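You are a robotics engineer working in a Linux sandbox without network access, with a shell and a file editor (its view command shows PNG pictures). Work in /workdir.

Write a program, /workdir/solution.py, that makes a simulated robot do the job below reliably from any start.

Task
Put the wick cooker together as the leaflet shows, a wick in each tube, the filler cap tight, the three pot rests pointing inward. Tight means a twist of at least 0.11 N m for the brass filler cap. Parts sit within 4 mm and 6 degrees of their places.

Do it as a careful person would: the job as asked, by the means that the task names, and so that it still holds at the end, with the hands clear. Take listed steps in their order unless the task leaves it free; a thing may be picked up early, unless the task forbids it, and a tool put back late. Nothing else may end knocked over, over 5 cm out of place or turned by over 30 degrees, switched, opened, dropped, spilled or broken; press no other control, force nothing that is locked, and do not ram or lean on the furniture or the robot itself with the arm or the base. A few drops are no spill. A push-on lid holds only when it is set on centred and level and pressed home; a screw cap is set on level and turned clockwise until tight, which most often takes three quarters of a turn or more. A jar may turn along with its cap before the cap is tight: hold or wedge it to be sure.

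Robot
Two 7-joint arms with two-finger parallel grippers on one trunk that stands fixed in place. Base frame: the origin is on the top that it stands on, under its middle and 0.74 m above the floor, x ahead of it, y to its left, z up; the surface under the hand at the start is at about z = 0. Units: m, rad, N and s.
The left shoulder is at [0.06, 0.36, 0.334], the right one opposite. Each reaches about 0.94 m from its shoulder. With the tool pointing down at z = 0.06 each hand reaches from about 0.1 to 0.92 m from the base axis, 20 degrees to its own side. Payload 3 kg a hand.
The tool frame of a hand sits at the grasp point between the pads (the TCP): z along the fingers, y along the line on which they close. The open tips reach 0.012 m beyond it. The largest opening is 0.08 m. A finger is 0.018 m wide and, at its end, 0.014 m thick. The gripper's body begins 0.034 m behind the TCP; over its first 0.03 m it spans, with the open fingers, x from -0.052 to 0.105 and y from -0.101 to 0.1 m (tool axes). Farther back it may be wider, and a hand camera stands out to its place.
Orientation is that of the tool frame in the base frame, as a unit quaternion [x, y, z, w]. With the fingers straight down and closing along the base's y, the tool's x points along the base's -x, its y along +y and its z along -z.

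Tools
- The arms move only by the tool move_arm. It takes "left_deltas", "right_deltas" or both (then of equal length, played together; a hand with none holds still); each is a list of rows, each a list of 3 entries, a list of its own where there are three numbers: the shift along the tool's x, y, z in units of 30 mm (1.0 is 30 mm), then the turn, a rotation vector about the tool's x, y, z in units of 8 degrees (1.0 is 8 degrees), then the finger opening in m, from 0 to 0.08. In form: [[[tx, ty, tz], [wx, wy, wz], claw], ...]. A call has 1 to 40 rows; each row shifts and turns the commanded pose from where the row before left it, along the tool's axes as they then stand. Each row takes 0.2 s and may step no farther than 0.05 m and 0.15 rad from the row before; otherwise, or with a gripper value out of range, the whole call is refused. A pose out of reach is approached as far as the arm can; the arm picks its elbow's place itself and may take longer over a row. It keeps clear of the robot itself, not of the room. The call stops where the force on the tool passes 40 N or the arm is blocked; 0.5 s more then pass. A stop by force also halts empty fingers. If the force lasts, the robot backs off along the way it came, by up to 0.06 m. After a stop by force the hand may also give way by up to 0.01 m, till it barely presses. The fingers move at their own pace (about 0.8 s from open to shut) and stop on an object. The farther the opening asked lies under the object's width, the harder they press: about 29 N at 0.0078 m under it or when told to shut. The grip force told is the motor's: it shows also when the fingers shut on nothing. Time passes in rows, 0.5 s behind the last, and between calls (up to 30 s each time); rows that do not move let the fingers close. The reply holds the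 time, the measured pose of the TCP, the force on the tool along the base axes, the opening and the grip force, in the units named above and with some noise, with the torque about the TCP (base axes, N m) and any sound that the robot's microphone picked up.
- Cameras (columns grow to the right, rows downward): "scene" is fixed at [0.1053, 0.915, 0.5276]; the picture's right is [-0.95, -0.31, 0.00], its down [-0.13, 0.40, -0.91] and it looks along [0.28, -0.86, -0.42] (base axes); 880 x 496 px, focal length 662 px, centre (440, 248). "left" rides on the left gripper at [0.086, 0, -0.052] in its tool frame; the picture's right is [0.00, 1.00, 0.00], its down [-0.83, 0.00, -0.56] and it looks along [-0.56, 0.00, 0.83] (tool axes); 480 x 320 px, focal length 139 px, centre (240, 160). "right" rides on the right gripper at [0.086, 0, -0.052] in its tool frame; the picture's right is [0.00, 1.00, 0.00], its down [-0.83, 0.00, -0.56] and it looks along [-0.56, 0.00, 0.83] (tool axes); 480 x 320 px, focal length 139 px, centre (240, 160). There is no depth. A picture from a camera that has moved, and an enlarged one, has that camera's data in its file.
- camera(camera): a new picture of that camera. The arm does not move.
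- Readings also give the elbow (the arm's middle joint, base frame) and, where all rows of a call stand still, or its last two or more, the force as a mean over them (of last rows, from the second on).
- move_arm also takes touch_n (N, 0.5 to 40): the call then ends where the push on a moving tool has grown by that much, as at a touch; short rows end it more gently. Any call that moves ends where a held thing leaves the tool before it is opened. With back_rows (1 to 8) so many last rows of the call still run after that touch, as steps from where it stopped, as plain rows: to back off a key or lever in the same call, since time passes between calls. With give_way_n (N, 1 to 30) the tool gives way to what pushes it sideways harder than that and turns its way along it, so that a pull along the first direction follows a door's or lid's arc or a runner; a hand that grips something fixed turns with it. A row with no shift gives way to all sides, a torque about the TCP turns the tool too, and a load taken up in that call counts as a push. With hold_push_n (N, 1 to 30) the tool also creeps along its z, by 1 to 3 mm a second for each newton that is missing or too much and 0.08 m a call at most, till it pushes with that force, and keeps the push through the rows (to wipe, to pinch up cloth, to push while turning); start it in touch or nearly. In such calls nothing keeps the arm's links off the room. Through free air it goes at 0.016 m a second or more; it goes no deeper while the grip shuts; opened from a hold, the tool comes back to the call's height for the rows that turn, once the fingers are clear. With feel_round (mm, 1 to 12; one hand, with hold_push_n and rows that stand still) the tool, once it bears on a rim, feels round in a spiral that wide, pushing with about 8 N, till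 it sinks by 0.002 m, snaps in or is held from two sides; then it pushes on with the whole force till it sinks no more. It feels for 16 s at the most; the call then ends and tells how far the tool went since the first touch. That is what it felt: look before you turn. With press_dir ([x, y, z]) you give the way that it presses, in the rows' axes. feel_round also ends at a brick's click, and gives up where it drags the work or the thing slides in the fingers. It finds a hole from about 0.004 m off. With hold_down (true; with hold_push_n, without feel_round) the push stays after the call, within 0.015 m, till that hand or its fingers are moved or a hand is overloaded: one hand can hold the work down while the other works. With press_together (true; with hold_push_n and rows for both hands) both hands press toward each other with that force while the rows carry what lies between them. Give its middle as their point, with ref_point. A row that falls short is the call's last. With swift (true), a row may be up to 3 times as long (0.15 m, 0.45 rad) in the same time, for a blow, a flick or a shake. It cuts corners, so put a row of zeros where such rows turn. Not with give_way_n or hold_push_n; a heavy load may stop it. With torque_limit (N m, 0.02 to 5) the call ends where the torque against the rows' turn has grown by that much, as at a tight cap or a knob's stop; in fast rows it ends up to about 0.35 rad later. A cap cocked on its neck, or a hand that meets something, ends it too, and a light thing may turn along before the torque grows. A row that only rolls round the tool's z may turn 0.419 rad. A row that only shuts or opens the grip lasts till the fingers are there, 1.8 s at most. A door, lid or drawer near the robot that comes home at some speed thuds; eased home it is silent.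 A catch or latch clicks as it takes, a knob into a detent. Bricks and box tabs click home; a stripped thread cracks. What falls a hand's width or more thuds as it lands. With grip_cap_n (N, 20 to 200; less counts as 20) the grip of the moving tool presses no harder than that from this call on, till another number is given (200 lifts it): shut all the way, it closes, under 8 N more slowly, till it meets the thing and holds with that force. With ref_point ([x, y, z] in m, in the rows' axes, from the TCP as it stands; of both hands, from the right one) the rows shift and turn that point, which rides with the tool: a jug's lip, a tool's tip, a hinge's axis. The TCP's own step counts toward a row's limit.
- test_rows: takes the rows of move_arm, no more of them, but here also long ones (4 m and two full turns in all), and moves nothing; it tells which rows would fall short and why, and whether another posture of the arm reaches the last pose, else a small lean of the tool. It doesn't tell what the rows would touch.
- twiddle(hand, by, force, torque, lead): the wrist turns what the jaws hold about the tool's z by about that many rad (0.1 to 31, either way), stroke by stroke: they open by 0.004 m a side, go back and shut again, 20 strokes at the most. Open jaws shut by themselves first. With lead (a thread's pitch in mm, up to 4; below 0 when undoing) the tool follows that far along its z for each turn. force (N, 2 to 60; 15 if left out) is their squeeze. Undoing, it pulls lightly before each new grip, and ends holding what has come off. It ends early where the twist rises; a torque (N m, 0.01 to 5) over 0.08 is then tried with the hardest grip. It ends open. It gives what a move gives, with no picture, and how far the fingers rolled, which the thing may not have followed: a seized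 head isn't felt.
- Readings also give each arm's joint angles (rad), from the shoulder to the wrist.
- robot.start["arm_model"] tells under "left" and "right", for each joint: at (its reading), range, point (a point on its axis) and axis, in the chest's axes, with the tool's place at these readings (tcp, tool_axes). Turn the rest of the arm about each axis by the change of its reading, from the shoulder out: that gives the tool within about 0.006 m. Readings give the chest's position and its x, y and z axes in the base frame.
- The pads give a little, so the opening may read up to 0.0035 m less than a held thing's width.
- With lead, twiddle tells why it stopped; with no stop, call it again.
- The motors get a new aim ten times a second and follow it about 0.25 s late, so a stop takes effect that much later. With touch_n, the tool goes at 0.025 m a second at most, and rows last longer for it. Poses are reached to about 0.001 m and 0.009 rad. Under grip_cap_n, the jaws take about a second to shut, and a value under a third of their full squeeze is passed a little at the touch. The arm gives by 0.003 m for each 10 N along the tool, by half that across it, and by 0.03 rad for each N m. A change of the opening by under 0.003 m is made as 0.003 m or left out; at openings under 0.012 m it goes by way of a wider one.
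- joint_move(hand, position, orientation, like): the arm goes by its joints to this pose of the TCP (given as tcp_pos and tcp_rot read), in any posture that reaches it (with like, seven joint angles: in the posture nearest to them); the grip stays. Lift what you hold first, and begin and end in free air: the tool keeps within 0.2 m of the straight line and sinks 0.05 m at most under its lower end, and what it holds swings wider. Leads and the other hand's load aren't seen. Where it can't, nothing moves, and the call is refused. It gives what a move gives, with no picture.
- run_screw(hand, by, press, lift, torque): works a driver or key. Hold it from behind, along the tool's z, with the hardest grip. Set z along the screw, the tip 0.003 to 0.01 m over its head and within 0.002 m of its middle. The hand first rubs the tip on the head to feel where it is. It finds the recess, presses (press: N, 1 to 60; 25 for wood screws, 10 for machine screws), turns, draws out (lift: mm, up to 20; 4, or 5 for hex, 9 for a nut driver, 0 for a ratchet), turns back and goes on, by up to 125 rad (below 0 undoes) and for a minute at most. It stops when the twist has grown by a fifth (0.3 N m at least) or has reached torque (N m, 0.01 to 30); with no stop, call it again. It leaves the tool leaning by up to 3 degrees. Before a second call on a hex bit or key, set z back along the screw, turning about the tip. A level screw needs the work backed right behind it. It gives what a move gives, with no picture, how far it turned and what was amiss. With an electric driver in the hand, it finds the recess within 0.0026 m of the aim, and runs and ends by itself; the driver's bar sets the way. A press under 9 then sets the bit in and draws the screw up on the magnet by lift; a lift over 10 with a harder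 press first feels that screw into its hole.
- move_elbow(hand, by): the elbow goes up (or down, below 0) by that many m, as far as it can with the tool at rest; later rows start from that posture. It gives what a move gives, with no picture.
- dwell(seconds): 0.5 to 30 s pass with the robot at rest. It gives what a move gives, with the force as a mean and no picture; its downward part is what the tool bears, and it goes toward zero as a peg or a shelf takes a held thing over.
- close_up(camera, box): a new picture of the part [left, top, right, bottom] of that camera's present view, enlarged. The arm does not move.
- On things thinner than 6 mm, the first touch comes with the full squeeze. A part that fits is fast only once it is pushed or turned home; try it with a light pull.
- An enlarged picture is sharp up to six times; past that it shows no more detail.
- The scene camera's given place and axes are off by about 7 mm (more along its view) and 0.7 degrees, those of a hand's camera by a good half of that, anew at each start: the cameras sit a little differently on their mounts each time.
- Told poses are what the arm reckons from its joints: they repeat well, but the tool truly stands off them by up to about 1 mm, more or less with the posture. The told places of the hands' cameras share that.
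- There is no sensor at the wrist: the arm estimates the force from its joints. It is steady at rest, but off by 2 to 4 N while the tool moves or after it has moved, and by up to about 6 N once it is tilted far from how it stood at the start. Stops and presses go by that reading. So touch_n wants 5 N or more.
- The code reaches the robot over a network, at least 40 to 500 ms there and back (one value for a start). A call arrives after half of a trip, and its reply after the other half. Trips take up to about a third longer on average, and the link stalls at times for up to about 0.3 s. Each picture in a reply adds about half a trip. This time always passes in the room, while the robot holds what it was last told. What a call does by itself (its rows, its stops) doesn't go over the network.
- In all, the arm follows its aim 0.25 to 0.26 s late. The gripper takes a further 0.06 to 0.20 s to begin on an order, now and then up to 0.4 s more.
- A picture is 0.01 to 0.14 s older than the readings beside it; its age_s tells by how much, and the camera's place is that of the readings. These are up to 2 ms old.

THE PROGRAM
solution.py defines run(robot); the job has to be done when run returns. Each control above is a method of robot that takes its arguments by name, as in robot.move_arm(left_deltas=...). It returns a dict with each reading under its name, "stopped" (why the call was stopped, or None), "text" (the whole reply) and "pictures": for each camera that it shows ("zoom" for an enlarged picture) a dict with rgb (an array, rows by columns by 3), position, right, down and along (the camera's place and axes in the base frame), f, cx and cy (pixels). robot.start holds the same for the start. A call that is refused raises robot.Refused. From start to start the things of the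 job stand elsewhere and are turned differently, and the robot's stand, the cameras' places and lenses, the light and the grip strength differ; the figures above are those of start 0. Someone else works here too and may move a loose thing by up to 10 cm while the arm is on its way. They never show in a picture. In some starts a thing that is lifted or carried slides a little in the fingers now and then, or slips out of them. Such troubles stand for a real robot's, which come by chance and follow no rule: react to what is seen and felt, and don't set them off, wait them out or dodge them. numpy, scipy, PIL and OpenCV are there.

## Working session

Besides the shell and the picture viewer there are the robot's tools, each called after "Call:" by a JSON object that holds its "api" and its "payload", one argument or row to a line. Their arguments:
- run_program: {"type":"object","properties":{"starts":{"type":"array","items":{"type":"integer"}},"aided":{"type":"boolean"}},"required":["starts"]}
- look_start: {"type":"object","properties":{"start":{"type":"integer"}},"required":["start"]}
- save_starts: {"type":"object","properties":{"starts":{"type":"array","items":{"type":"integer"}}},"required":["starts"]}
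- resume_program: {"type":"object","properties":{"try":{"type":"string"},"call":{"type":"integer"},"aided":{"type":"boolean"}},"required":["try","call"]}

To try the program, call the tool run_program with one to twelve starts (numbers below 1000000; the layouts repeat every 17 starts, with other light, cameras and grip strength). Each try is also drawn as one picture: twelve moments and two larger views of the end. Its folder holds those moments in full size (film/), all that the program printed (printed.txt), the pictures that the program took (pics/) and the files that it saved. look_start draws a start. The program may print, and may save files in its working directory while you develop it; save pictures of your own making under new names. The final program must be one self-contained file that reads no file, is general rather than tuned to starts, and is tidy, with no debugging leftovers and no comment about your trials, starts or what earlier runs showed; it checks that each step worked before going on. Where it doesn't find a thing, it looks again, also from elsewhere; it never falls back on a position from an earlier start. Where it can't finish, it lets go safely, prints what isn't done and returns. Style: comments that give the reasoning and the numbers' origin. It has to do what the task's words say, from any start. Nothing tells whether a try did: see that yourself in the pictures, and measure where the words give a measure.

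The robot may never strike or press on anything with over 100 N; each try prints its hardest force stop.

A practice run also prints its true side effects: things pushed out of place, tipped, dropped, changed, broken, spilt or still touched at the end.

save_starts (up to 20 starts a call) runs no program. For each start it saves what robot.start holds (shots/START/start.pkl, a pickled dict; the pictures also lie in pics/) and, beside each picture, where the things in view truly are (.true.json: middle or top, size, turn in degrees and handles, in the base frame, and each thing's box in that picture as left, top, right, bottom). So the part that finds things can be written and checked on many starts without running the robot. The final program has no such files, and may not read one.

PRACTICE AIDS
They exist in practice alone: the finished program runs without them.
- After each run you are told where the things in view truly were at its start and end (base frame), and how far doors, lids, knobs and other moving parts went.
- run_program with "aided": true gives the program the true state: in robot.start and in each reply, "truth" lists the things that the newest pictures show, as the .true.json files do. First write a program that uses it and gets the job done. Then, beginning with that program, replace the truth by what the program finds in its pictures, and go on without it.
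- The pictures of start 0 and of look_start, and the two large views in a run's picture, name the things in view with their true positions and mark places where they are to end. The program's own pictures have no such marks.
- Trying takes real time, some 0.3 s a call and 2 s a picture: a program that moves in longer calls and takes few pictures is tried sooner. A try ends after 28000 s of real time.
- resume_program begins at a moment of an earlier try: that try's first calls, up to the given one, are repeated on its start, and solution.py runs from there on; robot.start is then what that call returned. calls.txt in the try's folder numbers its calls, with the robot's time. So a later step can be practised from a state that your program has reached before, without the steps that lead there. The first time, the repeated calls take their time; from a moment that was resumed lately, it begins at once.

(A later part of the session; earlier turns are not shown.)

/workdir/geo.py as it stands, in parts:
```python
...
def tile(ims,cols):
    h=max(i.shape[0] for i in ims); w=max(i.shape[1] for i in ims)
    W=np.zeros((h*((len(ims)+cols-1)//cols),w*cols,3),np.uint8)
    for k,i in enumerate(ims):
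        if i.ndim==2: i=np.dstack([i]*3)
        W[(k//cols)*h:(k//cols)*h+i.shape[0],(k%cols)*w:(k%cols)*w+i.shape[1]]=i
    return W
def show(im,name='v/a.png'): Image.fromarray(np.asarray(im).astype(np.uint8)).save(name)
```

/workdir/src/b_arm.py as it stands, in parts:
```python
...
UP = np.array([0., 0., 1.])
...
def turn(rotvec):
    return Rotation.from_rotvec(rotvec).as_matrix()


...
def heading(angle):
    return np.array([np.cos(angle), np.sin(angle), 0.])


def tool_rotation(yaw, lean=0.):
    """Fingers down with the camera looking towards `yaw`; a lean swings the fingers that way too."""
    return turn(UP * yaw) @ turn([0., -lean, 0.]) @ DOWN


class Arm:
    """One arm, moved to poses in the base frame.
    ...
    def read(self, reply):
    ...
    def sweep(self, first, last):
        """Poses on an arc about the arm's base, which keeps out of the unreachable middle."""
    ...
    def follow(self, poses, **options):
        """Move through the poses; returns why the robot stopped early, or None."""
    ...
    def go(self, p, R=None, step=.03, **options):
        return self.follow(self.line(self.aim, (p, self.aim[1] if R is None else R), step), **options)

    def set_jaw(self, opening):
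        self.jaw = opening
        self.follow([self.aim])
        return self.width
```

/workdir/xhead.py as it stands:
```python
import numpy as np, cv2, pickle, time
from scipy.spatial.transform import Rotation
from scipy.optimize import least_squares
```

View /workdir/v/a.png

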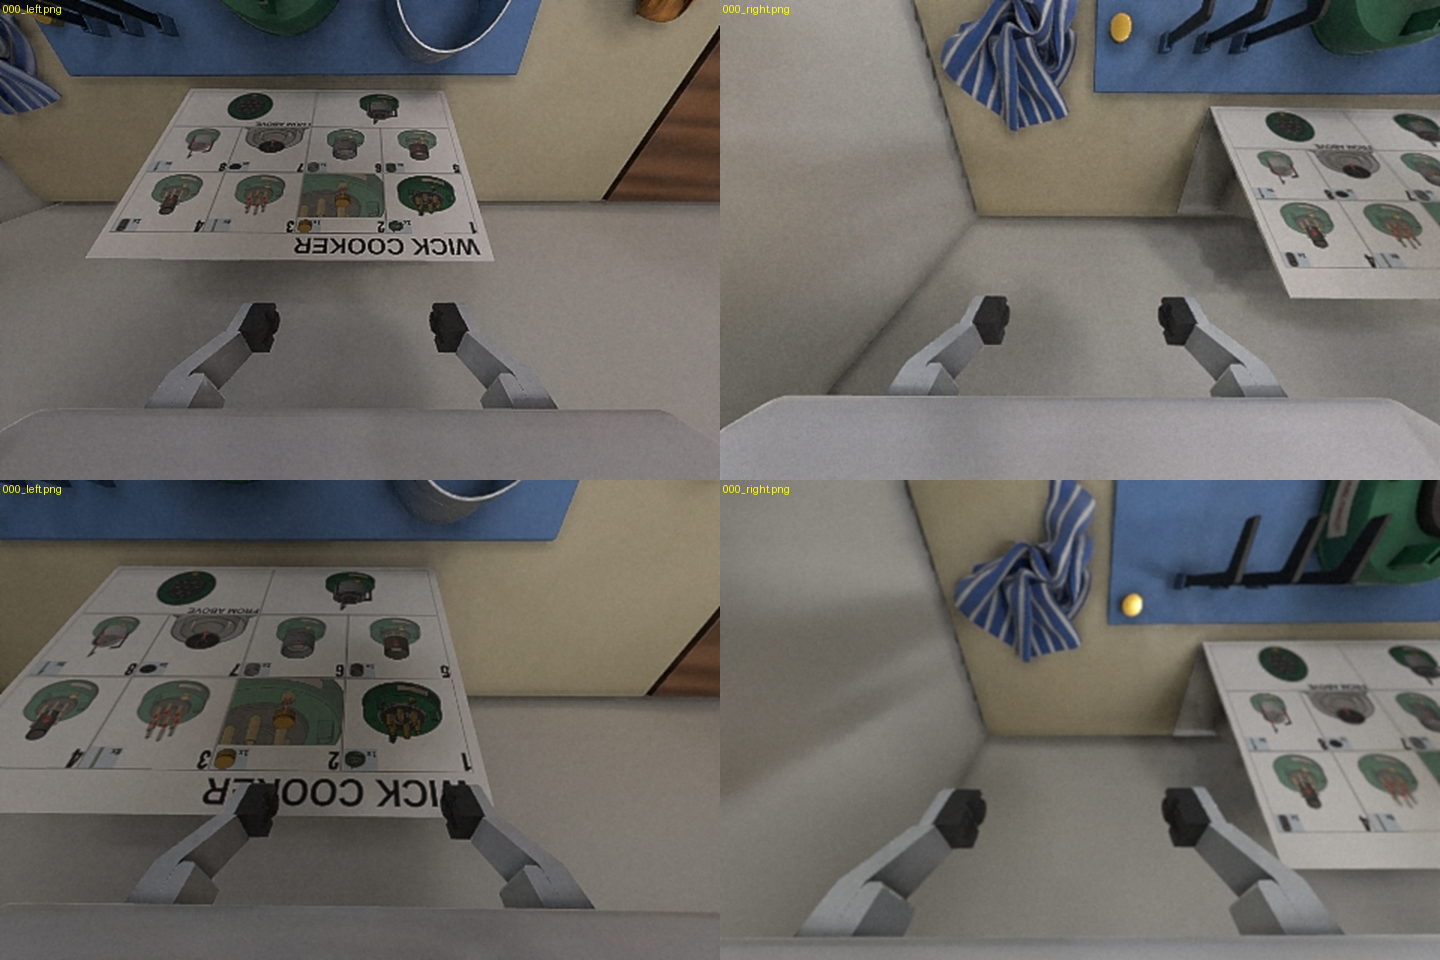

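```bash
cd /workdir; python3 - <<'E'
import pickle,json,numpy as np
for s in range(17):
    T={}
    for c in ('left','right','scene'):
        for t in json.load(open(f'shots/{s}/pics/000_{c}.true.json'))['things']:
            T[(t['name'],tuple(t['centre']))]=t
    st=pickle.load(open(f'shots/{s}/start.pkl','rb'))
    print('==',s,'L',st['left_tcp_pos'],'R',st['right_tcp_pos'])
    out=[]
    w=[k[1] for k in T if 'wick' in k[0]]; r=[k[1] for k in T if 'rest' in k[0]]
    print('   wicks',len(w),np.round(np.mean(w,0),3) if w else None,'rests',len(r),np.round(np.mean(r,0),3) if r else None)
    print('   ',' | '.join(f"{k[0].split()[0] if 'sleeve' in k[0] else k[0].split()[-1]} {k[1][0]:.3f},{k[1][1]:.3f},{t['foot_top_z'][0]:.3f} t{t['tilt']}"+(f" y{t['yaw']}" if 'tank' in k[0] else '') for k,t in T.items() if 'wick' not in k[0] and 'rest' not in k[0]))
E
```

```text
== 0 L [0.636, 0.1736, 0.3741] R [0.6085, -0.3092, 0.3429]
   wicks 6 [ 0.277 -0.15   0.041] rests 3 [ 0.438 -0.147  0.072]
    tank 0.362,0.068,0.008 t0 y-90.0 | narrow 0.311,0.404,0.008 t0 | wide 0.281,0.271,0.008 t0 | shield 0.432,0.278,0.008 t0 | spreader 0.257,-0.258,0.008 t0 | cap 0.443,-0.260,0.008 t0 | leaflet 0.627,0.105,0.000 t0
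== 1 L [0.5457, 0.1223, 0.303] R [0.5178, -0.3384, 0.377]
   wicks 6 [ 0.277 -0.2    0.041] rests 3 [ 0.439 -0.197  0.072]
    tank 0.333,-0.002,0.008 t0 y83.0 | narrow 0.258,0.358,0.008 t0 | wide 0.094,0.127,0.000 t0 | shield 0.432,0.228,0.008 t0 | spreader 0.342,-0.304,0.008 t0 | cap 0.407,-0.347,0.000 t33 | leaflet 0.629,-0.002,0.000 t0
== 2 L [0.5706, 0.0592, 0.3159] R [0.4271, -0.3703, 0.2902]
   wicks 6 [ 0.277 -0.25   0.041] rests 3 [ 0.438 -0.247  0.072]
    tank 0.362,-0.032,0.008 t0 y-90.0 | narrow 0.309,0.220,0.008 t0 | wide 0.166,0.082,-0.001 t5 | shield 0.432,0.178,0.008 t0 | spreader 0.259,-0.357,0.008 t0 | cap 0.464,-0.364,0.008 t0 | leaflet 0.622,-0.032,0.000 t0
== 3 L [0.6026, 0.1351, 0.3419] R [0.5885, -0.365, 0.3076]
   wicks 6 [ 0.277 -0.2    0.041] rests 3 [ 0.438 -0.197  0.072]
    tank 0.362,0.018,0.008 t0 y-90.0 | narrow 0.204,0.378,0.000 t10 | wide 0.144,0.202,0.000 t0 | shield 0.380,0.293,0.008 t0 | spreader 0.291,-0.339,0.008 t0 | cap 0.459,-0.325,0.008 t0 | leaflet 0.635,-0.013,0.000 t0
== 4 L [0.6124, 0.1446, 0.3551] R [0.6945, -0.3603, 0.2405]
   wicks 6 [ 0.277 -0.2    0.041] rests 3 [ 0.438 -0.197  0.072]
    tank 0.362,0.018,0.008 t0 y-90.0 | narrow 0.304,0.390,-0.001 t16 | wide 0.184,0.265,-0.001 t6 | shield 0.432,0.228,0.008 t0 | spreader 0.281,-0.334,0.008 t0 | cap 0.361,-0.303,0.008 t0 | leaflet 0.633,0.014,0.000 t0
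== 5 L [0.5035, 0.1311, 0.3582] R [0.4546, -0.2999, 0.3072]
   wicks 6 [ 0.277 -0.2    0.041] rests 3 [ 0.438 -0.197  0.072]
    tank 0.353,0.009,0.008 t0 y-22.0 | narrow 0.244,0.348,0.008 t0 | wide 0.272,0.213,0.008 t0 | shield 0.443,0.261,0.008 t0 | spreader 0.300,-0.313,0.008 t0 | cap 0.522,-0.310,-0.001 t23 | leaflet 0.629,0.044,0.000 t0
== 6 L [0.586, 0.0902, 0.3047] R [0.4966, -0.2585, 0.272]
   wicks 6 [ 0.277 -0.2    0.041] rests 3 [ 0.438 -0.197  0.072]
    tank 0.362,0.018,0.008 t0 y-90.0 | narrow 0.218,0.314,0.008 t0 | wide 0.069,0.141,0.000 t0 | shield 0.414,0.319,0.008 t0 | spreader 0.342,-0.304,0.008 t0 | cap 0.450,-0.336,0.008 t0 | leaflet 0.627,0.013,0.000 t0
== 7 L [0.5313, 0.1624, 0.3073] R [0.5714, -0.3706, 0.2853]
   wicks 6 [ 0.269 -0.198  0.041] rests 3 [ 0.43  -0.193  0.072]
    tank 0.372,0.008,0.008 t0 y102.0 | narrow 0.305,0.336,0.008 t0 | wide 0.180,0.219,-0.002 t7 | shield 0.426,0.303,0.008 t0 | spreader 0.288,-0.348,-0.003 t16 | cap 0.478,-0.275,0.008 t0 | leaflet 0.625,0.109,0.000 t0
== 8 L [0.5484, 0.0809, 0.3675] R [0.5467, -0.3721, 0.3764]
   wicks 6 [ 0.277 -0.2    0.041] rests 3 [ 0.439 -0.197  0.072]
    tank 0.362,0.018,0.008 t0 y-90.0 | narrow 0.325,0.364,0.008 t0 | wide 0.226,0.201,0.008 t0 | shield 0.432,0.228,0.008 t0 | spreader 0.266,-0.335,0.008 t0 | cap 0.479,-0.282,0.008 t0 | leaflet 0.622,0.018,0.000 t0
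== 9 L [0.639, 0.1373, 0.2957] R [0.5337, -0.387, 0.3069]
   wicks 0 None rests 3 [ 0.439 -0.197  0.072]Traceback (most recent call last):
  File "<stdin>", line 12, in <module>
  File "<stdin>", line 12, in <genexpr>
KeyError: 'foot_top_z'
```

```bash
cd /workdir; python3 - <<'E'
import pickle,json,numpy as np
for s in range(9,17):
    T={}
    for c in ('left','right','scene'):
        for t in json.load(open(f'shots/{s}/pics/000_{c}.true.json'))['things']:
            T[(t['name'],tuple(t['centre']))]=t
    st=pickle.load(open(f'shots/{s}/start.pkl','rb'))
    print('==',s,'L',st['left_tcp_pos'],'R',st['right_tcp_pos'])
    out=[]
    w=[k[1] for k in T if 'wick' in k[0]]; r=[k[1] for k in T if 'rest' in k[0]]
    print('   wicks',len(w),np.round(np.mean(w,0),3) if w else None,'rests',len(r),np.round(np.mean(r,0),3) if r else None)
    print('   ',' | '.join(f"{k[0].split()[0] if 'sleeve' in k[0] else k[0].split()[-1]} {k[1][0]:.3f},{k[1][1]:.3f},{t.get('foot_top_z',[9])[0]:.3f} t{t.get('tilt')}"+(f" y{t.get('yaw')}" if 'tank' in k[0] else '') for k,t in T.items() if 'wick' not in k[0] and 'rest' not in k[0]))
E
cat runs/009_start0/printed.txt | tail -40; ls runs/009_start0 runs/009_start0/pics | head -60; cat m3.py
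```

```text
== 9 L [0.639, 0.1373, 0.2957] R [0.5337, -0.387, 0.3069]
   wicks 0 None rests 3 [ 0.439 -0.197  0.072]
    tank 0.359,0.000,0.008 t0 y8.0 | narrow 0.303,0.321,0.008 t0 | wide 0.224,0.303,0.008 t0 | shield 0.432,0.228,0.008 t0 | spreader 0.306,-0.311,0.008 t0 | cap 0.484,-0.311,0.008 t0 | leaflet 0.635,0.022,0.000 t0 | napkin 0.461,-0.438,9.000 tNone | board 0.362,0.018,0.000 t0
== 10 L [0.589, 0.136, 0.3635] R [0.4457, -0.3122, 0.3402]
   wicks 6 [ 0.277 -0.2    0.041] rests 3 [ 0.438 -0.197  0.072]
    tank 0.362,0.018,0.008 t0 y-90.0 | narrow 0.232,0.338,0.008 t0 | shield 0.413,0.272,0.008 t0 | spreader 0.262,-0.354,-0.003 t14 | cap 0.514,-0.338,-0.002 t26 | leaflet 0.633,0.055,0.000 t0 | napkin 0.461,-0.438,9.000 tNone
== 11 L [0.6475, 0.1268, 0.2871] R [0.4682, -0.2583, 0.2892]
   wicks 3 [ 0.302 -0.2    0.041] rests 3 [ 0.438 -0.197  0.072]
    tank 0.368,-0.002,0.008 t0 y8.0 | narrow 0.238,0.364,0.008 t0 | shield 0.419,0.324,0.008 t0 | spreader 0.497,-0.309,0.008 t0 | cap 0.414,-0.314,0.008 t0 | leaflet 0.622,0.018,0.000 t0 | napkin 0.461,-0.438,9.000 tNone | board 0.362,0.018,0.000 t0
== 12 L [0.6151, 0.0437, 0.3163] R [0.434, -0.3536, 0.3356]
   wicks 6 [ 0.222 -0.198  0.041] rests 3 [ 0.383 -0.191  0.072]
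    tank 0.285,0.003,0.008 t0 y-3.0 | narrow 0.194,0.398,0.000 t12 | wide 0.178,0.254,0.008 t0 | shield 0.368,0.234,0.008 t0 | spreader 0.289,-0.300,0.008 t0 | cap 0.393,-0.322,0.008 t0 | leaflet 0.574,-0.016,0.000 t0
== 13 L [0.5356, 0.0841, 0.3588] R [0.4482, -0.287, 0.3209]
   wicks 6 [ 0.277 -0.2    0.041] rests 3 [ 0.438 -0.197  0.072]
    tank 0.362,0.018,0.008 t0 y-90.0 | narrow 0.256,0.366,0.008 t0 | wide 0.129,0.132,0.000 t0 | shield 0.432,0.228,0.008 t0 | spreader 0.282,-0.334,0.008 t0 | cap 0.482,-0.314,0.008 t0 | leaflet 0.630,0.012,0.000 t0
== 14 L [0.5531, 0.0944, 0.3725] R [0.4698, -0.3758, 0.3644]
   wicks 6 [ 0.277 -0.2    0.041] rests 3 [ 0.439 -0.197  0.072]
    tank 0.341,-0.006,0.008 t0 y177.0 | narrow 0.096,0.218,0.000 t0 | wide 0.238,0.209,0.008 t0 | shield 0.432,0.228,0.008 t0 | spreader 0.357,-0.311,0.008 t0 | cap 0.461,-0.339,0.008 t0 | leaflet 0.634,0.032,0.000 t0
== 15 L [0.4844, -0.0296, 0.3082] R [0.3801, -0.5592, 0.2993]
   wicks 6 [ 0.277 -0.4    0.041] rests 3 [ 0.439 -0.397  0.072]
    tank 0.362,-0.182,0.008 t0 y-90.0 | narrow 0.324,0.197,0.000 t12 | shield 0.432,0.028,0.008 t0 | spreader 0.342,-0.504,0.008 t0 | cap 0.262,-0.551,0.000 t24 | leaflet 0.622,-0.182,0.000 t0 | napkin 0.461,-0.638,9.000 tNone
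== 16 L [0.6363, 0.1246, 0.2742] R [0.4764, -0.2926, 0.2704]
   wicks 6 [ 0.277 -0.2    0.041] rests 3 [ 0.439 -0.197  0.072]
    tank 0.359,0.002,0.008 t0 y-75.0 | narrow 0.274,0.188,0.008 t0 | wide 0.135,0.126,0.000 t0 | shield 0.401,0.351,0.008 t0 | spreader 0.421,-0.313,0.008 t0 | cap 0.277,-0.335,0.008 t0 | leaflet 0.622,0.018,0.000 t0
wide None
None
None
grip [0.2809 0.2239 0.0884] F [-0.8  0.2  0.3] w 0.003
lifted [0.2808 0.2247 0.2702] F [-0.4 -0.3 -2.8] w 0.003
   TRUE wide burner sleeve [0.361, 0.068, 0.232] 110.0 0 [0.189, 0.275]
stopped in row 28 (left hand): the force on the tool changed by as much as was asked; the commanded pose now lies on the row's line, as far along as the tool got
placed [0.3616 0.0205 0.153 ] F [ 1.8  0.7 -0.8] w 0.003
   TRUE wide burner sleeve [0.362, 0.069, 0.116] 110.0 0 [0.073, 0.158]
open [0.3616 0.0205 0.153 ] F [ 2.1  0.8 -1.4] w 0.0078
   TRUE wide burner sleeve [0.362, 0.069, 0.116] 110.0 0 [0.073, 0.158]
   TRUE wide burner sleeve [0.362, 0.069, 0.116] 110.0 0 [0.073, 0.158]
shield None
None
None
grip [0.4324 0.2141 0.1012] F [ 0.  -1.4 -0.6] w 0.003
lifted [0.4321 0.2145 0.2801] F [-0.1 -0.2 -2.2] w 0.003
   TRUE wind shield [0.363, 0.069, 0.232] -91.0 1 [0.185, 0.279]
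stopped in row 28 (left hand): the force on the tool changed by as much as was asked; the commanded pose now lies on the row's line, as far along as the tool got
placed [0.363  0.0043 0.1702] F [-0.5  0.6 -1. ] w 0.003
   TRUE wind shield [0.363, 0.069, 0.122] -91.0 1 [0.075, 0.17]
open [0.3631 0.0043 0.1703] F [ 0.2  0.4 -0.8] w 0.0078
   TRUE wind shield [0.362, 0.069, 0.109] -91.0 0 [0.063, 0.155]
   TRUE wind shield [0.362, 0.069, 0.109] -91.0 0 [0.063, 0.155]
spreader None
None
stopped in row 7 (right hand): the force on the tool changed by as much as was asked; the commanded pose now lies on the row's line, as far along as the tool got
grip [ 0.2576 -0.2571  0.0345] F [-2.  -0.3  1.9] w 0.0
lifted [ 0.2572 -0.2573  0.2399] F [ 0.8  1.4 -0.5] w 0.0
None
placed [0.3604 0.0693 0.1599] F [-0.7  0.1  2.3] w 0.0
open [0.3604 0.0691 0.1601] F [-0.9 -0.4  2.1] w 0.0226
rest None
fell short
stopped in row 2 (right hand): the force on the tool passed its limit at 43 N (the readings are from after the stop); the commanded pose is now the measured one
grip [ 0.4622 -0.0943  0.1697] F [-0.7 -1.1  0.1] w 0.0
lifted [ 0.45   -0.0966  0.3295] F [-0.8  0.4  1.2] w 0.0
None
placed [0.4425 0.0683 0.1695] F [-0.5 -0.2  3.4] w 0.0
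open [0.4425 0.0683 0.1695] F [-0.5 -0.1  3.3] w 0.0252
runs/009_start0:
calls.txt
film
film.png
pics
printed.txt
solution.py

runs/009_start0/pics:
000_left.json
000_left.png
000_right.json
000_right.png
000_scene.json
000_scene.png
012_right.json
012_right.png
013_zoom.json
013_zoom.png
017_right.json
017_right.png
019_right.json
019_right.png
023_right.json
023_right.png
033_right.json
033_right.png
035_zoom.json
035_zoom.png
039_right.json
039_right.png
041_right.json
041_right.png
045_right.json
045_right.png
057_left.json
057_left.png
058_zoom.json
058_zoom.png
062_left.json
062_left.png
064_left.json
064_left.png
068_left.json
068_left.png
078_left.json
078_left.png
079_zoom.json
079_zoom.png
084_left.json
084_left.png
086_left.json
086_left.png
089_left.json
089_left.png
100_left.json
100_left.png
101_zoom.json
101_zoom.png
105_left.json
from geo import *
exec(open('ba1.py').read().split('T=np.array')[0].split('log=pickle')[1].split('\n',1)[1])
log=pickle.load(open('runs/006_start0/log.pkl','rb'))
T=np.array([.362,.068])
obs=[]
for L in log:
    if L['tag']!='tubes': continue
    cam=Cam(L['pic'])
    for c in rings(cam.rgb):
        q=cam.onz(c.mean(0),.116)[:2]
        for k in range(6):
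            a=np.radians(30+60*k)
            if np.linalg.norm(q-T-.038*np.array([np.cos(a),np.sin(a)]))<.016: obs.append((L,k,c))
def res(x):
    out=[]
    for L,k,c in obs:
        cam=Cam(L['pic'],x[:6]); a=np.radians(30+60*k)+x[9]
        q=cam.onz(c,x[8])[:,:2]-x[6:8]-.038*np.array([np.cos(a),np.sin(a)])
        n=np.linalg.norm(q,axis=1)
        out.append(np.linalg.lstsq(np.c_[q/n[:,None],np.ones(len(q))],n,rcond=None)[0][:2])
    return np.concatenate(out)*1000
r=least_squares(res,np.r_[np.zeros(6),T,.116,0],x_scale=1e-3)
print(len(obs),r.x[:3]*1000,np.degrees(r.x[3:6]),r.x[6:],np.std(r.fun))
corr=r.x[:6]; np.save('corr0L.npy',corr)
ims=[]
H=[L for L in log if L['tag']=='hand']
for i,L in enumerate(H):
    if i%2: 
        p,R=L['other']; cam=Cam(L['pic'],corr); c2=Cam(H[i-1]['pic'],corr)
        ex=R[:,1] if i==3 else R[:,0]
        a=c2.plane(p-R[:,2]*.12,ex,R[:,2],.3,.3,.0005).copy()
        b=cam.plane(p-R[:,2]*.12,ex,R[:,2],.3,.3,.0005); m=b.sum(2)>0; m=cv2.erode(m.astype(np.uint8),np.ones((7,7)))>0; a[m]=b[m]
        for k in range(0,600,40):
            a[(k+20)%600,::5]=(255,0,0); a[::5,(k+20)%600]=(255,0,0)
        a[540,:]=(0,255,0); a[:,300]=(0,255,0)
        ims.append(a)
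rooms=[L['pic']['rgb'][::-1,::-1] for L in log if L['tag']=='room']
show(np.vstack([np.pad(tile(ims,3),((0,0),(0,120),(0,0))),tile(rooms[:4],4)]))
```

```bash
cd /workdir; sed -n 85,112p runs/009_start0/calls.txt | cut -c1-150; python3 - <<'E'
import pickle
for r in ('003','004','006'):
    log=pickle.load(open(f'runs/{r}_start0/log.pkl','rb'))
    print(r,[(i,L['tag']) for i,L in enumerate(log)])
E
```

```text
85 159.0 s move_arm
86 160.8 s move_arm
87 161.3 s camera
88 165.6 s move_arm
89 168.2 s move_arm
90 170.8 s move_arm
91 173.4 s move_arm
92 174.9 s move_arm
93 176.9 s move_arm
94 179.4 s move_arm
95 182.7 s move_arm
96 183.1 s camera
97 183.6 s close_up
98 185.7 s move_arm
99 188.7 s move_arm
100 189.0 s camera
101 195.0 s move_arm
102 195.4 s camera
103 197.7 s move_arm
104 199.6 s move_arm
105 199.9 s camera
106 203.2 s move_arm
107 205.7 s move_arm
108 206.8 s move_arm
109 208.5 s move_arm
110 210.1 s move_arm
111 212.6 s move_arm
112 214.8 s move_arm
003 [(0, 'tank'), (1, 'tubes'), (2, 'neck'), (3, 'socket'), (4, 'tank'), (5, 'tubes'), (6, 'neck'), (7, 'socket'), (8, 'tank'), (9, 'tubes'), (10, 'neck'), (11, 'socket'), (12, 'tank'), (13, 'tubes'), (14, 'neck'), (15, 'socket'), (16, 'tank'), (17, 'tubes'), (18, 'neck'), (19, 'socket'), (20, 'tank'), (21, 'tubes'), (22, 'neck'), (23, 'socket'), (24, 'tank'), (25, 'tubes'), (26, 'neck'), (27, 'socket'), (28, 'tank'), (29, 'tubes'), (30, 'neck'), (31, 'socket'), (32, 'tank'), (33, 'tubes'), (34, 'neck'), (35, 'socket'), (36, 'tank'), (37, 'tubes'), (38, 'neck'), (39, 'socket'), (40, 'tank'), (41, 'tubes'), (42, 'neck'), (43, 'socket'), (44, 'tank'), (45, 'tubes'), (46, 'neck'), (47, 'socket'), (48, 'tank'), (49, 'tubes'), (50, 'neck'), (51, 'socket')]
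004 [(0, 'rest'), (1, 'resttop'), (2, 'restfoot'), (3, 'cap'), (4, 'rest'), (5, 'resttop'), (6, 'restfoot'), (7, 'cap'), (8, 'rest'), (9, 'resttop'), (10, 'restfoot'), (11, 'cap'), (12, 'rest'), (13, 'resttop'), (14, 'restfoot'), (15, 'cap'), (16, 'rest'), (17, 'resttop'), (18, 'restfoot'), (19, 'cap'), (20, 'wicks'), (21, 'wick'), (22, 'spreader'), (23, 'wicks'), (24, 'wick'), (25, 'spreader'), (26, 'wicks'), (27, 'wick'), (28, 'spreader'), (29, 'wicks'), (30, 'wick'), (31, 'spreader'), (32, 'wicks'), (33, 'wick'), (34, 'spreader'), (35, 'narrow'), (36, 'narrow'), (37, 'wide'), (38, 'wide'), (39, 'wide'), (40, 'shield'), (41, 'shield'), (42, 'shield'), (43, 'leaf'), (44, 'leaf'), (45, 'leaf'), (46, 'leaf'), (47, 'leaf'), (48, 'leaf'), (49, 'fingers'), (50, 'fingers'), (51, 'fingers')]
006 [(0, 'tubes'), (1, 'tubes'), (2, 'tubes'), (3, 'tubes'), (4, 'tubes'), (5, 'hand'), (6, 'hand'), (7, 'hand'), (8, 'hand'), (9, 'hand'), (10, 'hand'), (11, 'room'), (12, 'room'), (13, 'room'), (14, 'room'), (15, 'room')]
```

```bash
cd /workdir; python3 - <<'E'
from geo import *
log=pickle.load(open('runs/004_start0/log.pkl','rb'))
ims=[log[i]['pic']['rgb'][::-1,::-1] for i in (22,25,28,31,34,49,50,51,1,5,9,13)]
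show(tile(ims,4))
E
```

```text
(no output)
```

View /workdir/v/a.png

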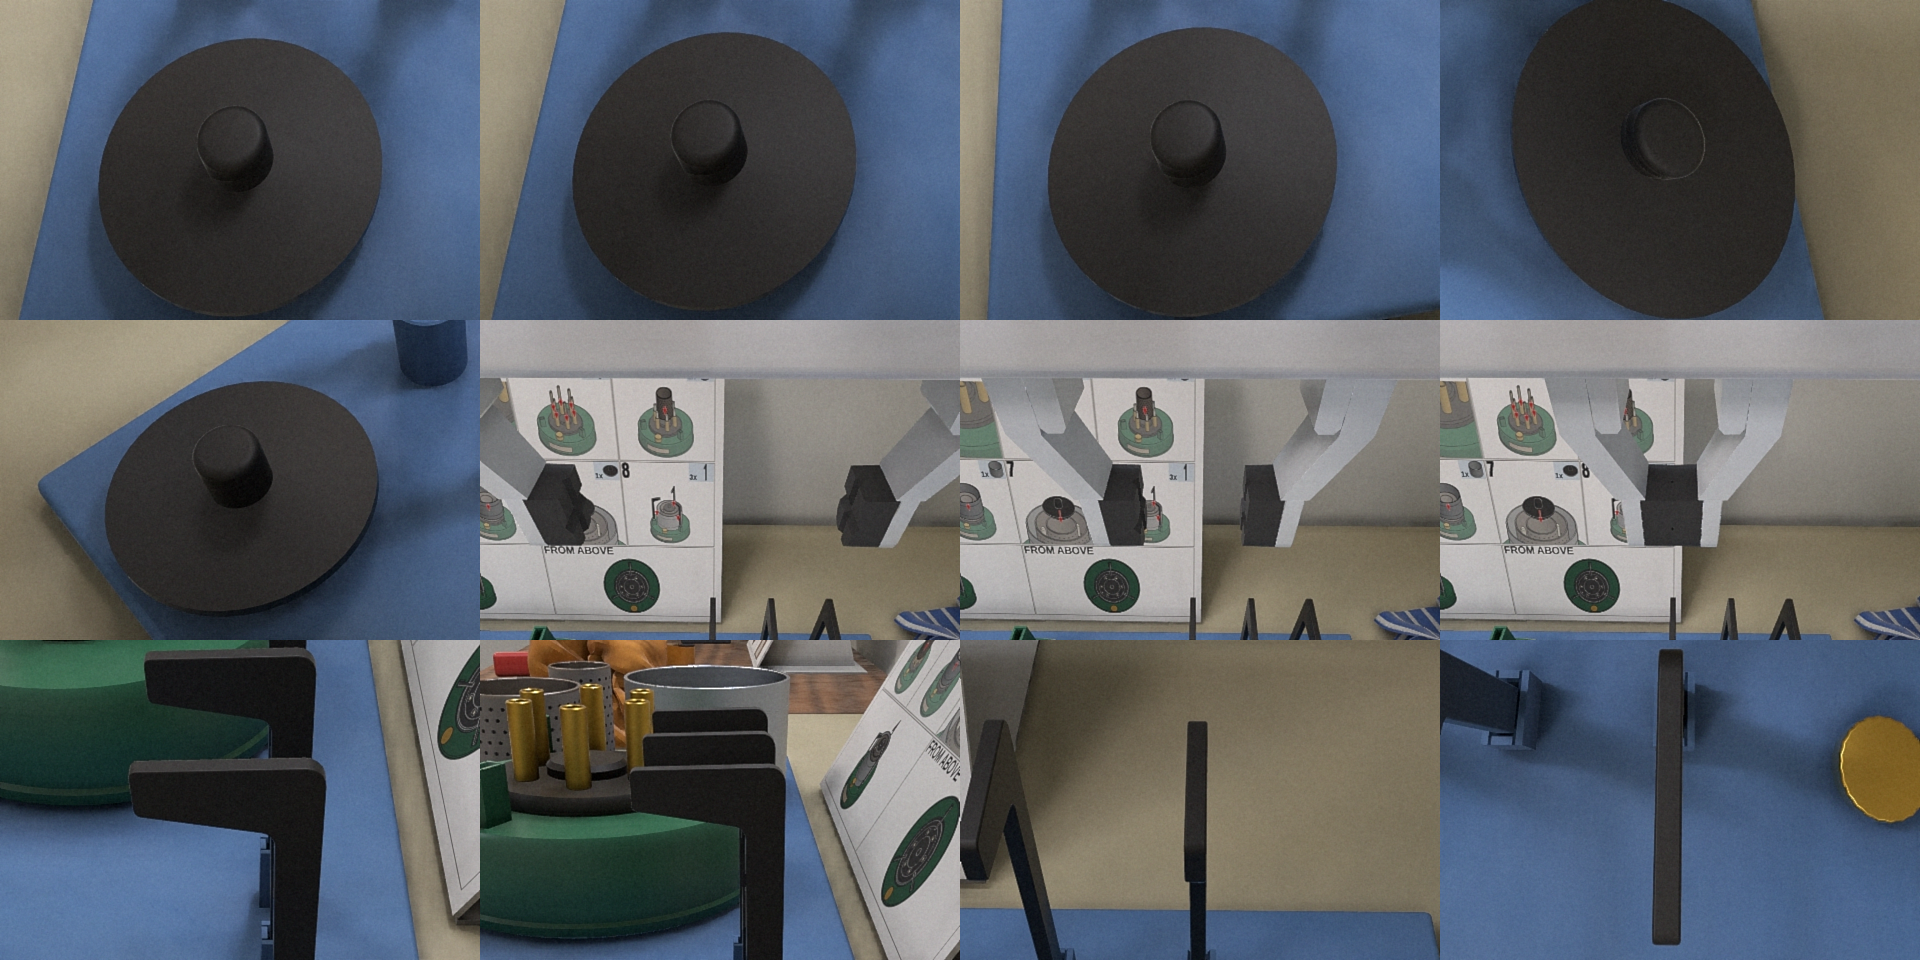

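```bash
cd /workdir; cat > x10.py <<'E'

def st(a,tag=''):
    print(tag, a.p.round(4), 'F',a.force,'w',a.width)
def tr(robot,cam,names):
    r=robot.camera(camera=cam)
    for t in r['truth']:
        if any(n in t['name'] for n in names): print('   TRUE',t['name'],t['centre'],t['yaw'],t['tilt'],t['foot_top_z'])
def pp(robot,a,name,p,R,q,Q,op,high,hover,low,rel=None):
    p=np.array(p); q=np.array(q)
    a.jaw=op
    print(name, a.follow(a.sweep(a.aim,(np.r_[p[:2],high],R))))
    print(a.go(p+[0,0,.025])); print(a.go(p,step=.005,touch_n=7)); robot.close_up(camera=a.side,box=[120,100,360,260]); a.set_jaw(0); st(a,'grip')
    robot.close_up(camera=a.side,box=[120,100,360,260])
    if a.width<.002: return
    a.go(p+[0,0,.04],step=.01); a.go(np.r_[p[:2],high]); st(a,'lifted')
    a.follow(a.sweep(a.aim,(np.r_[q[:2],high],Q))); tr(robot,a.side,[name])
    robot.close_up(camera=a.side,box=[120,100,360,260])
    a.go(np.r_[q[:2],hover],step=.015)
    robot.close_up(camera=a.side,box=[120,20,360,180])
    print(a.go(np.r_[q[:2],low],step=.004,touch_n=7)); st(a,'placed'); tr(robot,a.side,[name])
    a.set_jaw(rel or op); st(a,'open'); tr(robot,a.side,[name])
    a.go(a.aim[0]+[0,0,.02],step=.005);a.go(np.r_[q[:2],high]); tr(robot,a.side,[name])
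def run(robot):
    print([k for k in robot.start])
    robot.start.setdefault('arm_model',{s:{'point':[[.06,.36*g,0]]} for s,g in (('left',1),('right',-1))})
    a=Arm(robot,'right'); l=Arm(robot,'left'); r_=np.radians
    C=np.array([.3618,.0687,0])
    R=tool_rotation(r_(28),-r_(20)); Q=tool_rotation(r_(60),-r_(20))
    pp(robot,a,'spreader',np.array([.2569,-.2571,.0315])-.005*R[:,2],R,C-.005*Q[:,2]*[1,1,0],Q,.03,.24,.195,.16)
    for y,x,b,flip in ((-.0965,.4500,0,0),(-.1465,.4500,120,0),(-.1965,.451,240,180)):
        b=r_(b); 
        pp(robot,a,'rest',[x,y,.128],tool_rotation(r_(flip)),C+.0815*heading(b),turn(UP*b)@turn([0,r_(1.3),0])@tool_rotation(r_(flip)),.025,.34,.225,.17)
    a.follow(a.sweep(a.aim,(np.array([.36,-.1,.3]),tool_rotation(1.5))))
    robot.close_up(camera='right',box=[120,20,360,180])
    robot.close_up(camera='scene',box=[380,180,560,340])
E
cat xhead.py src/b_arm.py x10.py > solution.py
```

```text
(no output)
```

Call:
{"api": "resume_program", "payload": {
  "try": "009_start0",
  "call": 106,
  "aided": true
}}

```text
start 0: the program ran to its end; ended at 319 s after 69 calls; force stops 2, the hardest at 78 N; side effects: none; picture: runs/010_start0/film.png
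truly, at the start (base frame, m): green fuel tank middle [0.362, 0.068, 0.062], turned -90.0 degrees; cotton wick middle [0.252, -0.102, 0.041], turned -90.0 degrees; cotton wick middle [0.252, -0.15, 0.041], turned -90.0 degrees; cotton wick middle [0.252, -0.198, 0.041], turned -90.0 degrees; cotton wick middle [0.302, -0.102, 0.041], turned -90.0 degrees; cotton wick middle [0.302, -0.15, 0.041], turned -90.0 degrees; cotton wick middle [0.302, -0.198, 0.041], turned -90.0 degrees; narrow burner sleeve middle [0.311, 0.404, 0.051], turned -13.0 degrees; wide burner sleeve middle [0.281, 0.271, 0.051], turned 110.0 degrees; wind shield middle [0.432, 0.278, 0.054], turned -90.0 degrees; flame spreader middle [0.257, -0.258, 0.021], turned -87.0 degrees; iron pot rest middle [0.438, -0.097, 0.072], turned 0.0 degrees; iron pot rest middle [0.438, -0.147, 0.072], turned 0.0 degrees; iron pot rest middle [0.439, -0.197, 0.072], turned 0.0 degrees; brass filler cap middle [0.443, -0.26, 0.016], turned 75.0 degrees; leaflet middle [0.627, 0.105, 0.133], turned -90.0 degrees
truly, at the end (base frame, m): green fuel tank middle [0.362, 0.068, 0.062], turned -90.0 degrees; cotton wick middle [0.252, -0.102, 0.041], turned -90.0 degrees; cotton wick middle [0.252, -0.15, 0.041], turned -90.0 degrees; cotton wick middle [0.362, 0.031, 0.106], turned -61.0 degrees; cotton wick middle [0.302, -0.15, 0.041], turned -90.0 degrees; cotton wick middle [0.302, -0.199, 0.041], turned -83.0 degrees; narrow burner sleeve middle [0.448, -0.099, 0.051], turned -175.0 degrees; wide burner sleeve middle [0.362, 0.069, 0.116], turned 110.0 degrees; wind shield middle [0.362, 0.069, 0.109], turned -91.0 degrees; flame spreader middle [0.278, -0.237, 0.021], turned -86.0 degrees; iron pot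 rest middle [0.429, 0.068, 0.127], turned 0.0 degrees; iron pot rest middle [0.329, 0.126, 0.127], turned 120.0 degrees; iron pot rest middle [0.329, 0.01, 0.127], turned -120.0 degrees; brass filler cap middle [0.443, -0.26, 0.016], turned 75.0 degrees; blue work board middle [0.362, 0.068, 0.018], turned -90.0 degrees; orange t-shirt middle [0.326, 0.58, 0.046], its own corners (two of the hem, then the upper outer ends) [[0.283, 0.481, 0.002], [0.301, 0.513, 0.001], [0.366, 0.483, 0.031], [0.351, 0.483, 0.004]], the middle of its top edge [0.347, 0.638, 0.079], 12% lying open
136]
   TRUE iron pot rest [0.438, -0.197, 0.072] 0.0 2 [0.007, 0.136]
rest None
None
None
grip [ 0.4498 -0.1468  0.129 ] F [-0.3  1.1  3.2] w 0.0052
lifted [ 0.4497 -0.1463  0.341 ] F [ 0.3  1.7 -1.3] w 0.0052
   TRUE iron pot rest [0.429, 0.068, 0.127] 0.0 1 [0.062, 0.191]
   TRUE iron pot rest [0.327, 0.128, 0.283] 120.0 1 [0.219, 0.348]
   TRUE iron pot rest [0.438, -0.197, 0.072] 0.0 2 [0.007, 0.136]
stopped in row 14 (right hand): the force on the tool changed by as much as was asked; the commanded pose now lies on the row's line, as far along as the tool got
placed [0.3211 0.1393 0.1838] F [ 0.3 -1.4  4.2] w 0.0052
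   TRUE iron pot rest [0.429, 0.068, 0.127] 0.0 1 [0.062, 0.191]
   TRUE iron pot rest [0.328, 0.128, 0.127] 120.0 0 [0.063, 0.191]
   TRUE iron pot rest [0.438, -0.197, 0.072] 0.0 2 [0.007, 0.136]
open [0.321  0.1393 0.1838] F [ 0.2 -0.8  3.8] w 0.0252
   TRUE iron pot rest [0.429, 0.068, 0.127] 0.0 1 [0.062, 0.191]
   TRUE iron pot rest [0.329, 0.126, 0.127] 120.0 2 [0.062, 0.191]
   TRUE iron pot rest [0.438, -0.197, 0.072] 0.0 2 [0.007, 0.136]
   TRUE iron pot rest [0.429, 0.068, 0.127] 0.0 1 [0.062, 0.191]
   TRUE iron pot rest [0.329, 0.126, 0.127] 120.0 2 [0.062, 0.191]
   TRUE iron pot rest [0.438, -0.197, 0.072] 0.0 2 [0.007, 0.136]
rest None
None
None
grip [ 0.4504 -0.197   0.1285] F [ 0.5 -1.5  5. ] w 0.0052
lifted [ 0.4504 -0.1964  0.3405] F [-1.3  1.  -0.7] w 0.0052
   TRUE iron pot rest [0.429, 0.068, 0.127] 0.0 1 [0.062, 0.191]
   TRUE iron pot rest [0.329, 0.126, 0.127] 120.0 2 [0.062, 0.191]
   TRUE iron pot rest [0.328, 0.011, 0.282] -120.0 1 [0.218, 0.347]
stopped in row 14 (right hand): the force on the tool changed by as much as was asked; the commanded pose now lies on the row's line, as far along as the tool got
placed [ 0.3214 -0.0013  0.1835] F [ 0.6 -0.7  1.7] w 0.0052
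   TRUE iron pot rest [0.429, 0.068, 0.127] 0.0 1 [0.062, 0.191]
   TRUE iron pot rest [0.329, 0.126, 0.127] 120.0 2 [0.062, 0.191]
   TRUE iron pot rest [0.328, 0.01, 0.127] -120.0 1 [0.062, 0.191]
open [ 0.3216 -0.0022  0.1833] F [ 0.1 -0.3  0.8] w 0.0252
   TRUE iron pot rest [0.429, 0.068, 0.127] 0.0 1 [0.062, 0.191]
   TRUE iron pot rest [0.329, 0.126, 0.127] 120.0 2 [0.062, 0.191]
   TRUE iron pot rest [0.329, 0.01, 0.127] -120.0 2 [0.062, 0.191]
   TRUE iron pot rest [0.429, 0.068, 0.127] 0.0 1 [0.062, 0.191]
   TRUE iron pot rest [0.329, 0.126, 0.127] 120.0 2 [0.062, 0.191]
   TRUE iron pot rest [0.329, 0.01, 0.127] -120.0 2 [0.062, 0.191]
```

```bash
cd /workdir; grep -v "TRUE iron" runs/010_start0/printed.txt | head -50; sed -n 72,92p runs/009_start0/calls.txt
```

```text
['stopped', 'text', 'time_s', 'left_tcp_pos', 'left_tcp_rot', 'left_contact_force', 'left_ft_torque', 'left_grip_width', 'left_gripper_force', 'left_joint angles', 'left_elbow', 'right_tcp_pos', 'right_tcp_rot', 'right_contact_force', 'right_ft_torque', 'right_grip_width', 'right_gripper_force', 'right_joint angles', 'right_elbow', "right joints allow a turn about the tool's z of", 'chest position', 'chest axes', 'truth', 'pictures', 'arm_model']
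spreader None
stopped in row 8 (right hand): the force on the tool passed its limit at 78 N (the readings are from after the stop); the commanded pose is now the measured one
stopped in row 2 (right hand): the force on the tool changed by as much as was asked; the commanded pose now lies on the row's line, as far along as the tool got
grip [ 0.2595 -0.2573  0.1045] F [0.8 0.1 0.7] w 0.0
rest None
stopped in row 9 (right hand): the force on the tool passed its limit at 48 N (the readings are from after the stop); the commanded pose is now the measured one
None
grip [ 0.4507 -0.0972  0.1284] F [-0.9  0.7  2.7] w 0.0048
lifted [ 0.4487 -0.0967  0.3399] F [-0.7 -0.2 -0.3] w 0.0052
stopped in row 14 (right hand): the force on the tool changed by as much as was asked; the commanded pose now lies on the row's line, as far along as the tool got
placed [0.4433 0.068  0.1833] F [ 0.2 -0.2  2.1] w 0.0052
open [0.4433 0.068  0.1833] F [ 0.4 -0.1  1.8] w 0.0252
rest None
None
None
grip [ 0.4498 -0.1468  0.129 ] F [-0.3  1.1  3.2] w 0.0052
lifted [ 0.4497 -0.1463  0.341 ] F [ 0.3  1.7 -1.3] w 0.0052
stopped in row 14 (right hand): the force on the tool changed by as much as was asked; the commanded pose now lies on the row's line, as far along as the tool got
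placed [0.3211 0.1393 0.1838] F [ 0.3 -1.4  4.2] w 0.0052
open [0.321  0.1393 0.1838] F [ 0.2 -0.8  3.8] w 0.0252
rest None
None
None
grip [ 0.4504 -0.197   0.1285] F [ 0.5 -1.5  5. ] w 0.0052
lifted [ 0.4504 -0.1964  0.3405] F [-1.3  1.  -0.7] w 0.0052
stopped in row 14 (right hand): the force on the tool changed by as much as was asked; the commanded pose now lies on the row's line, as far along as the tool got
placed [ 0.3214 -0.0013  0.1835] F [ 0.6 -0.7  1.7] w 0.0052
open [ 0.3216 -0.0022  0.1833] F [ 0.1 -0.3  0.8] w 0.0252
72 135.4 s move_arm
73 137.9 s move_arm
74 139.4 s move_arm
75 141.6 s move_arm
76 143.8 s move_arm
77 146.3 s move_arm
78 146.6 s camera
79 147.1 s close_up
80 148.3 s move_arm
81 154.7 s move_arm
82 155.1 s camera
83 156.4 s move_arm
84 156.8 s camera
85 159.0 s move_arm
86 160.8 s move_arm
87 161.3 s camera
88 165.6 s move_arm
89 168.2 s move_arm
90 170.8 s move_arm
91 173.4 s move_arm
92 174.9 s move_arm
```

View /workdir/runs/010_start0/film.png

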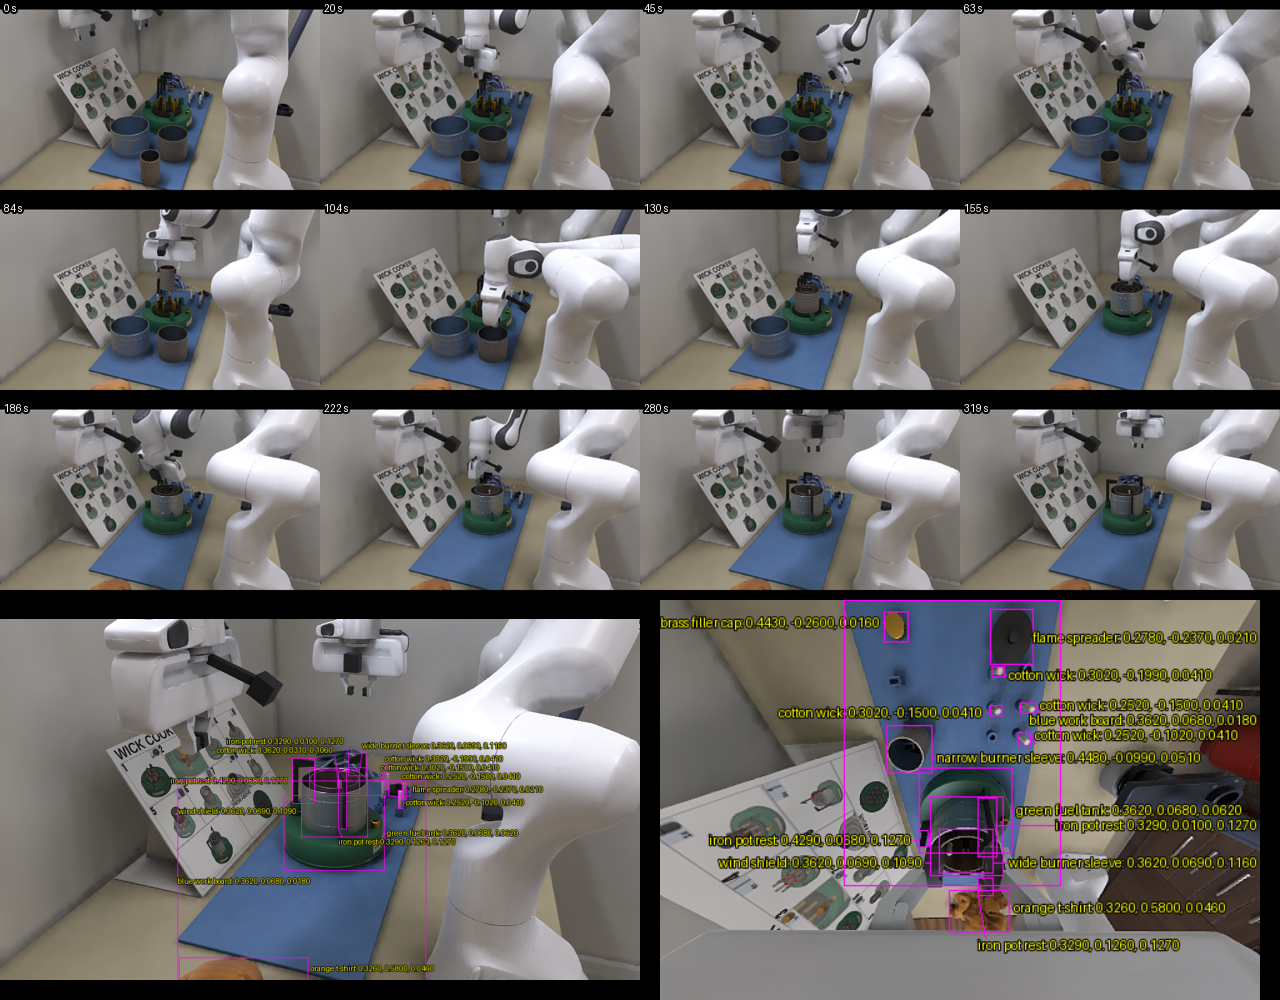

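```bash
cd /workdir
python3 - <<'E'
s=open('/workdir/x10.py').read()
a=s.index("    for y,x,b,flip"); b=s.index("    a.follow(a.sweep(a.aim,(np.array([.36,-.1,.3])")
s=s[:a]+s[b:]
s=s.replace("    C=np.array([.3618,.0687,0])\n","    C=np.array([.3618,.0687,0])\n    print(a.p,l.p)\n    l.follow(l.sweep(l.aim,(np.array([.42,.45,.35]),tool_rotation(0))))\n")
open('/workdir/x10.py','w').write(s)
E
cat xhead.py src/b_arm.py x10.py > solution.py; tail -12 solution.py
```

```text
def run(robot):
    print([k for k in robot.start])
    robot.start.setdefault('arm_model',{s:{'point':[[.06,.36*g,0]]} for s,g in (('left',1),('right',-1))})
    a=Arm(robot,'right'); l=Arm(robot,'left'); r_=np.radians
    C=np.array([.3618,.0687,0])
    print(a.p,l.p)
    l.follow(l.sweep(l.aim,(np.array([.42,.45,.35]),tool_rotation(0))))
    R=tool_rotation(r_(28),-r_(20)); Q=tool_rotation(r_(60),-r_(20))
    pp(robot,a,'spreader',np.array([.2569,-.2571,.0315])-.005*R[:,2],R,C-.005*Q[:,2]*[1,1,0],Q,.03,.24,.195,.16)
    a.follow(a.sweep(a.aim,(np.array([.36,-.1,.3]),tool_rotation(1.5))))
    robot.close_up(camera='right',box=[120,20,360,180])
    robot.close_up(camera='scene',box=[380,180,560,340])
```

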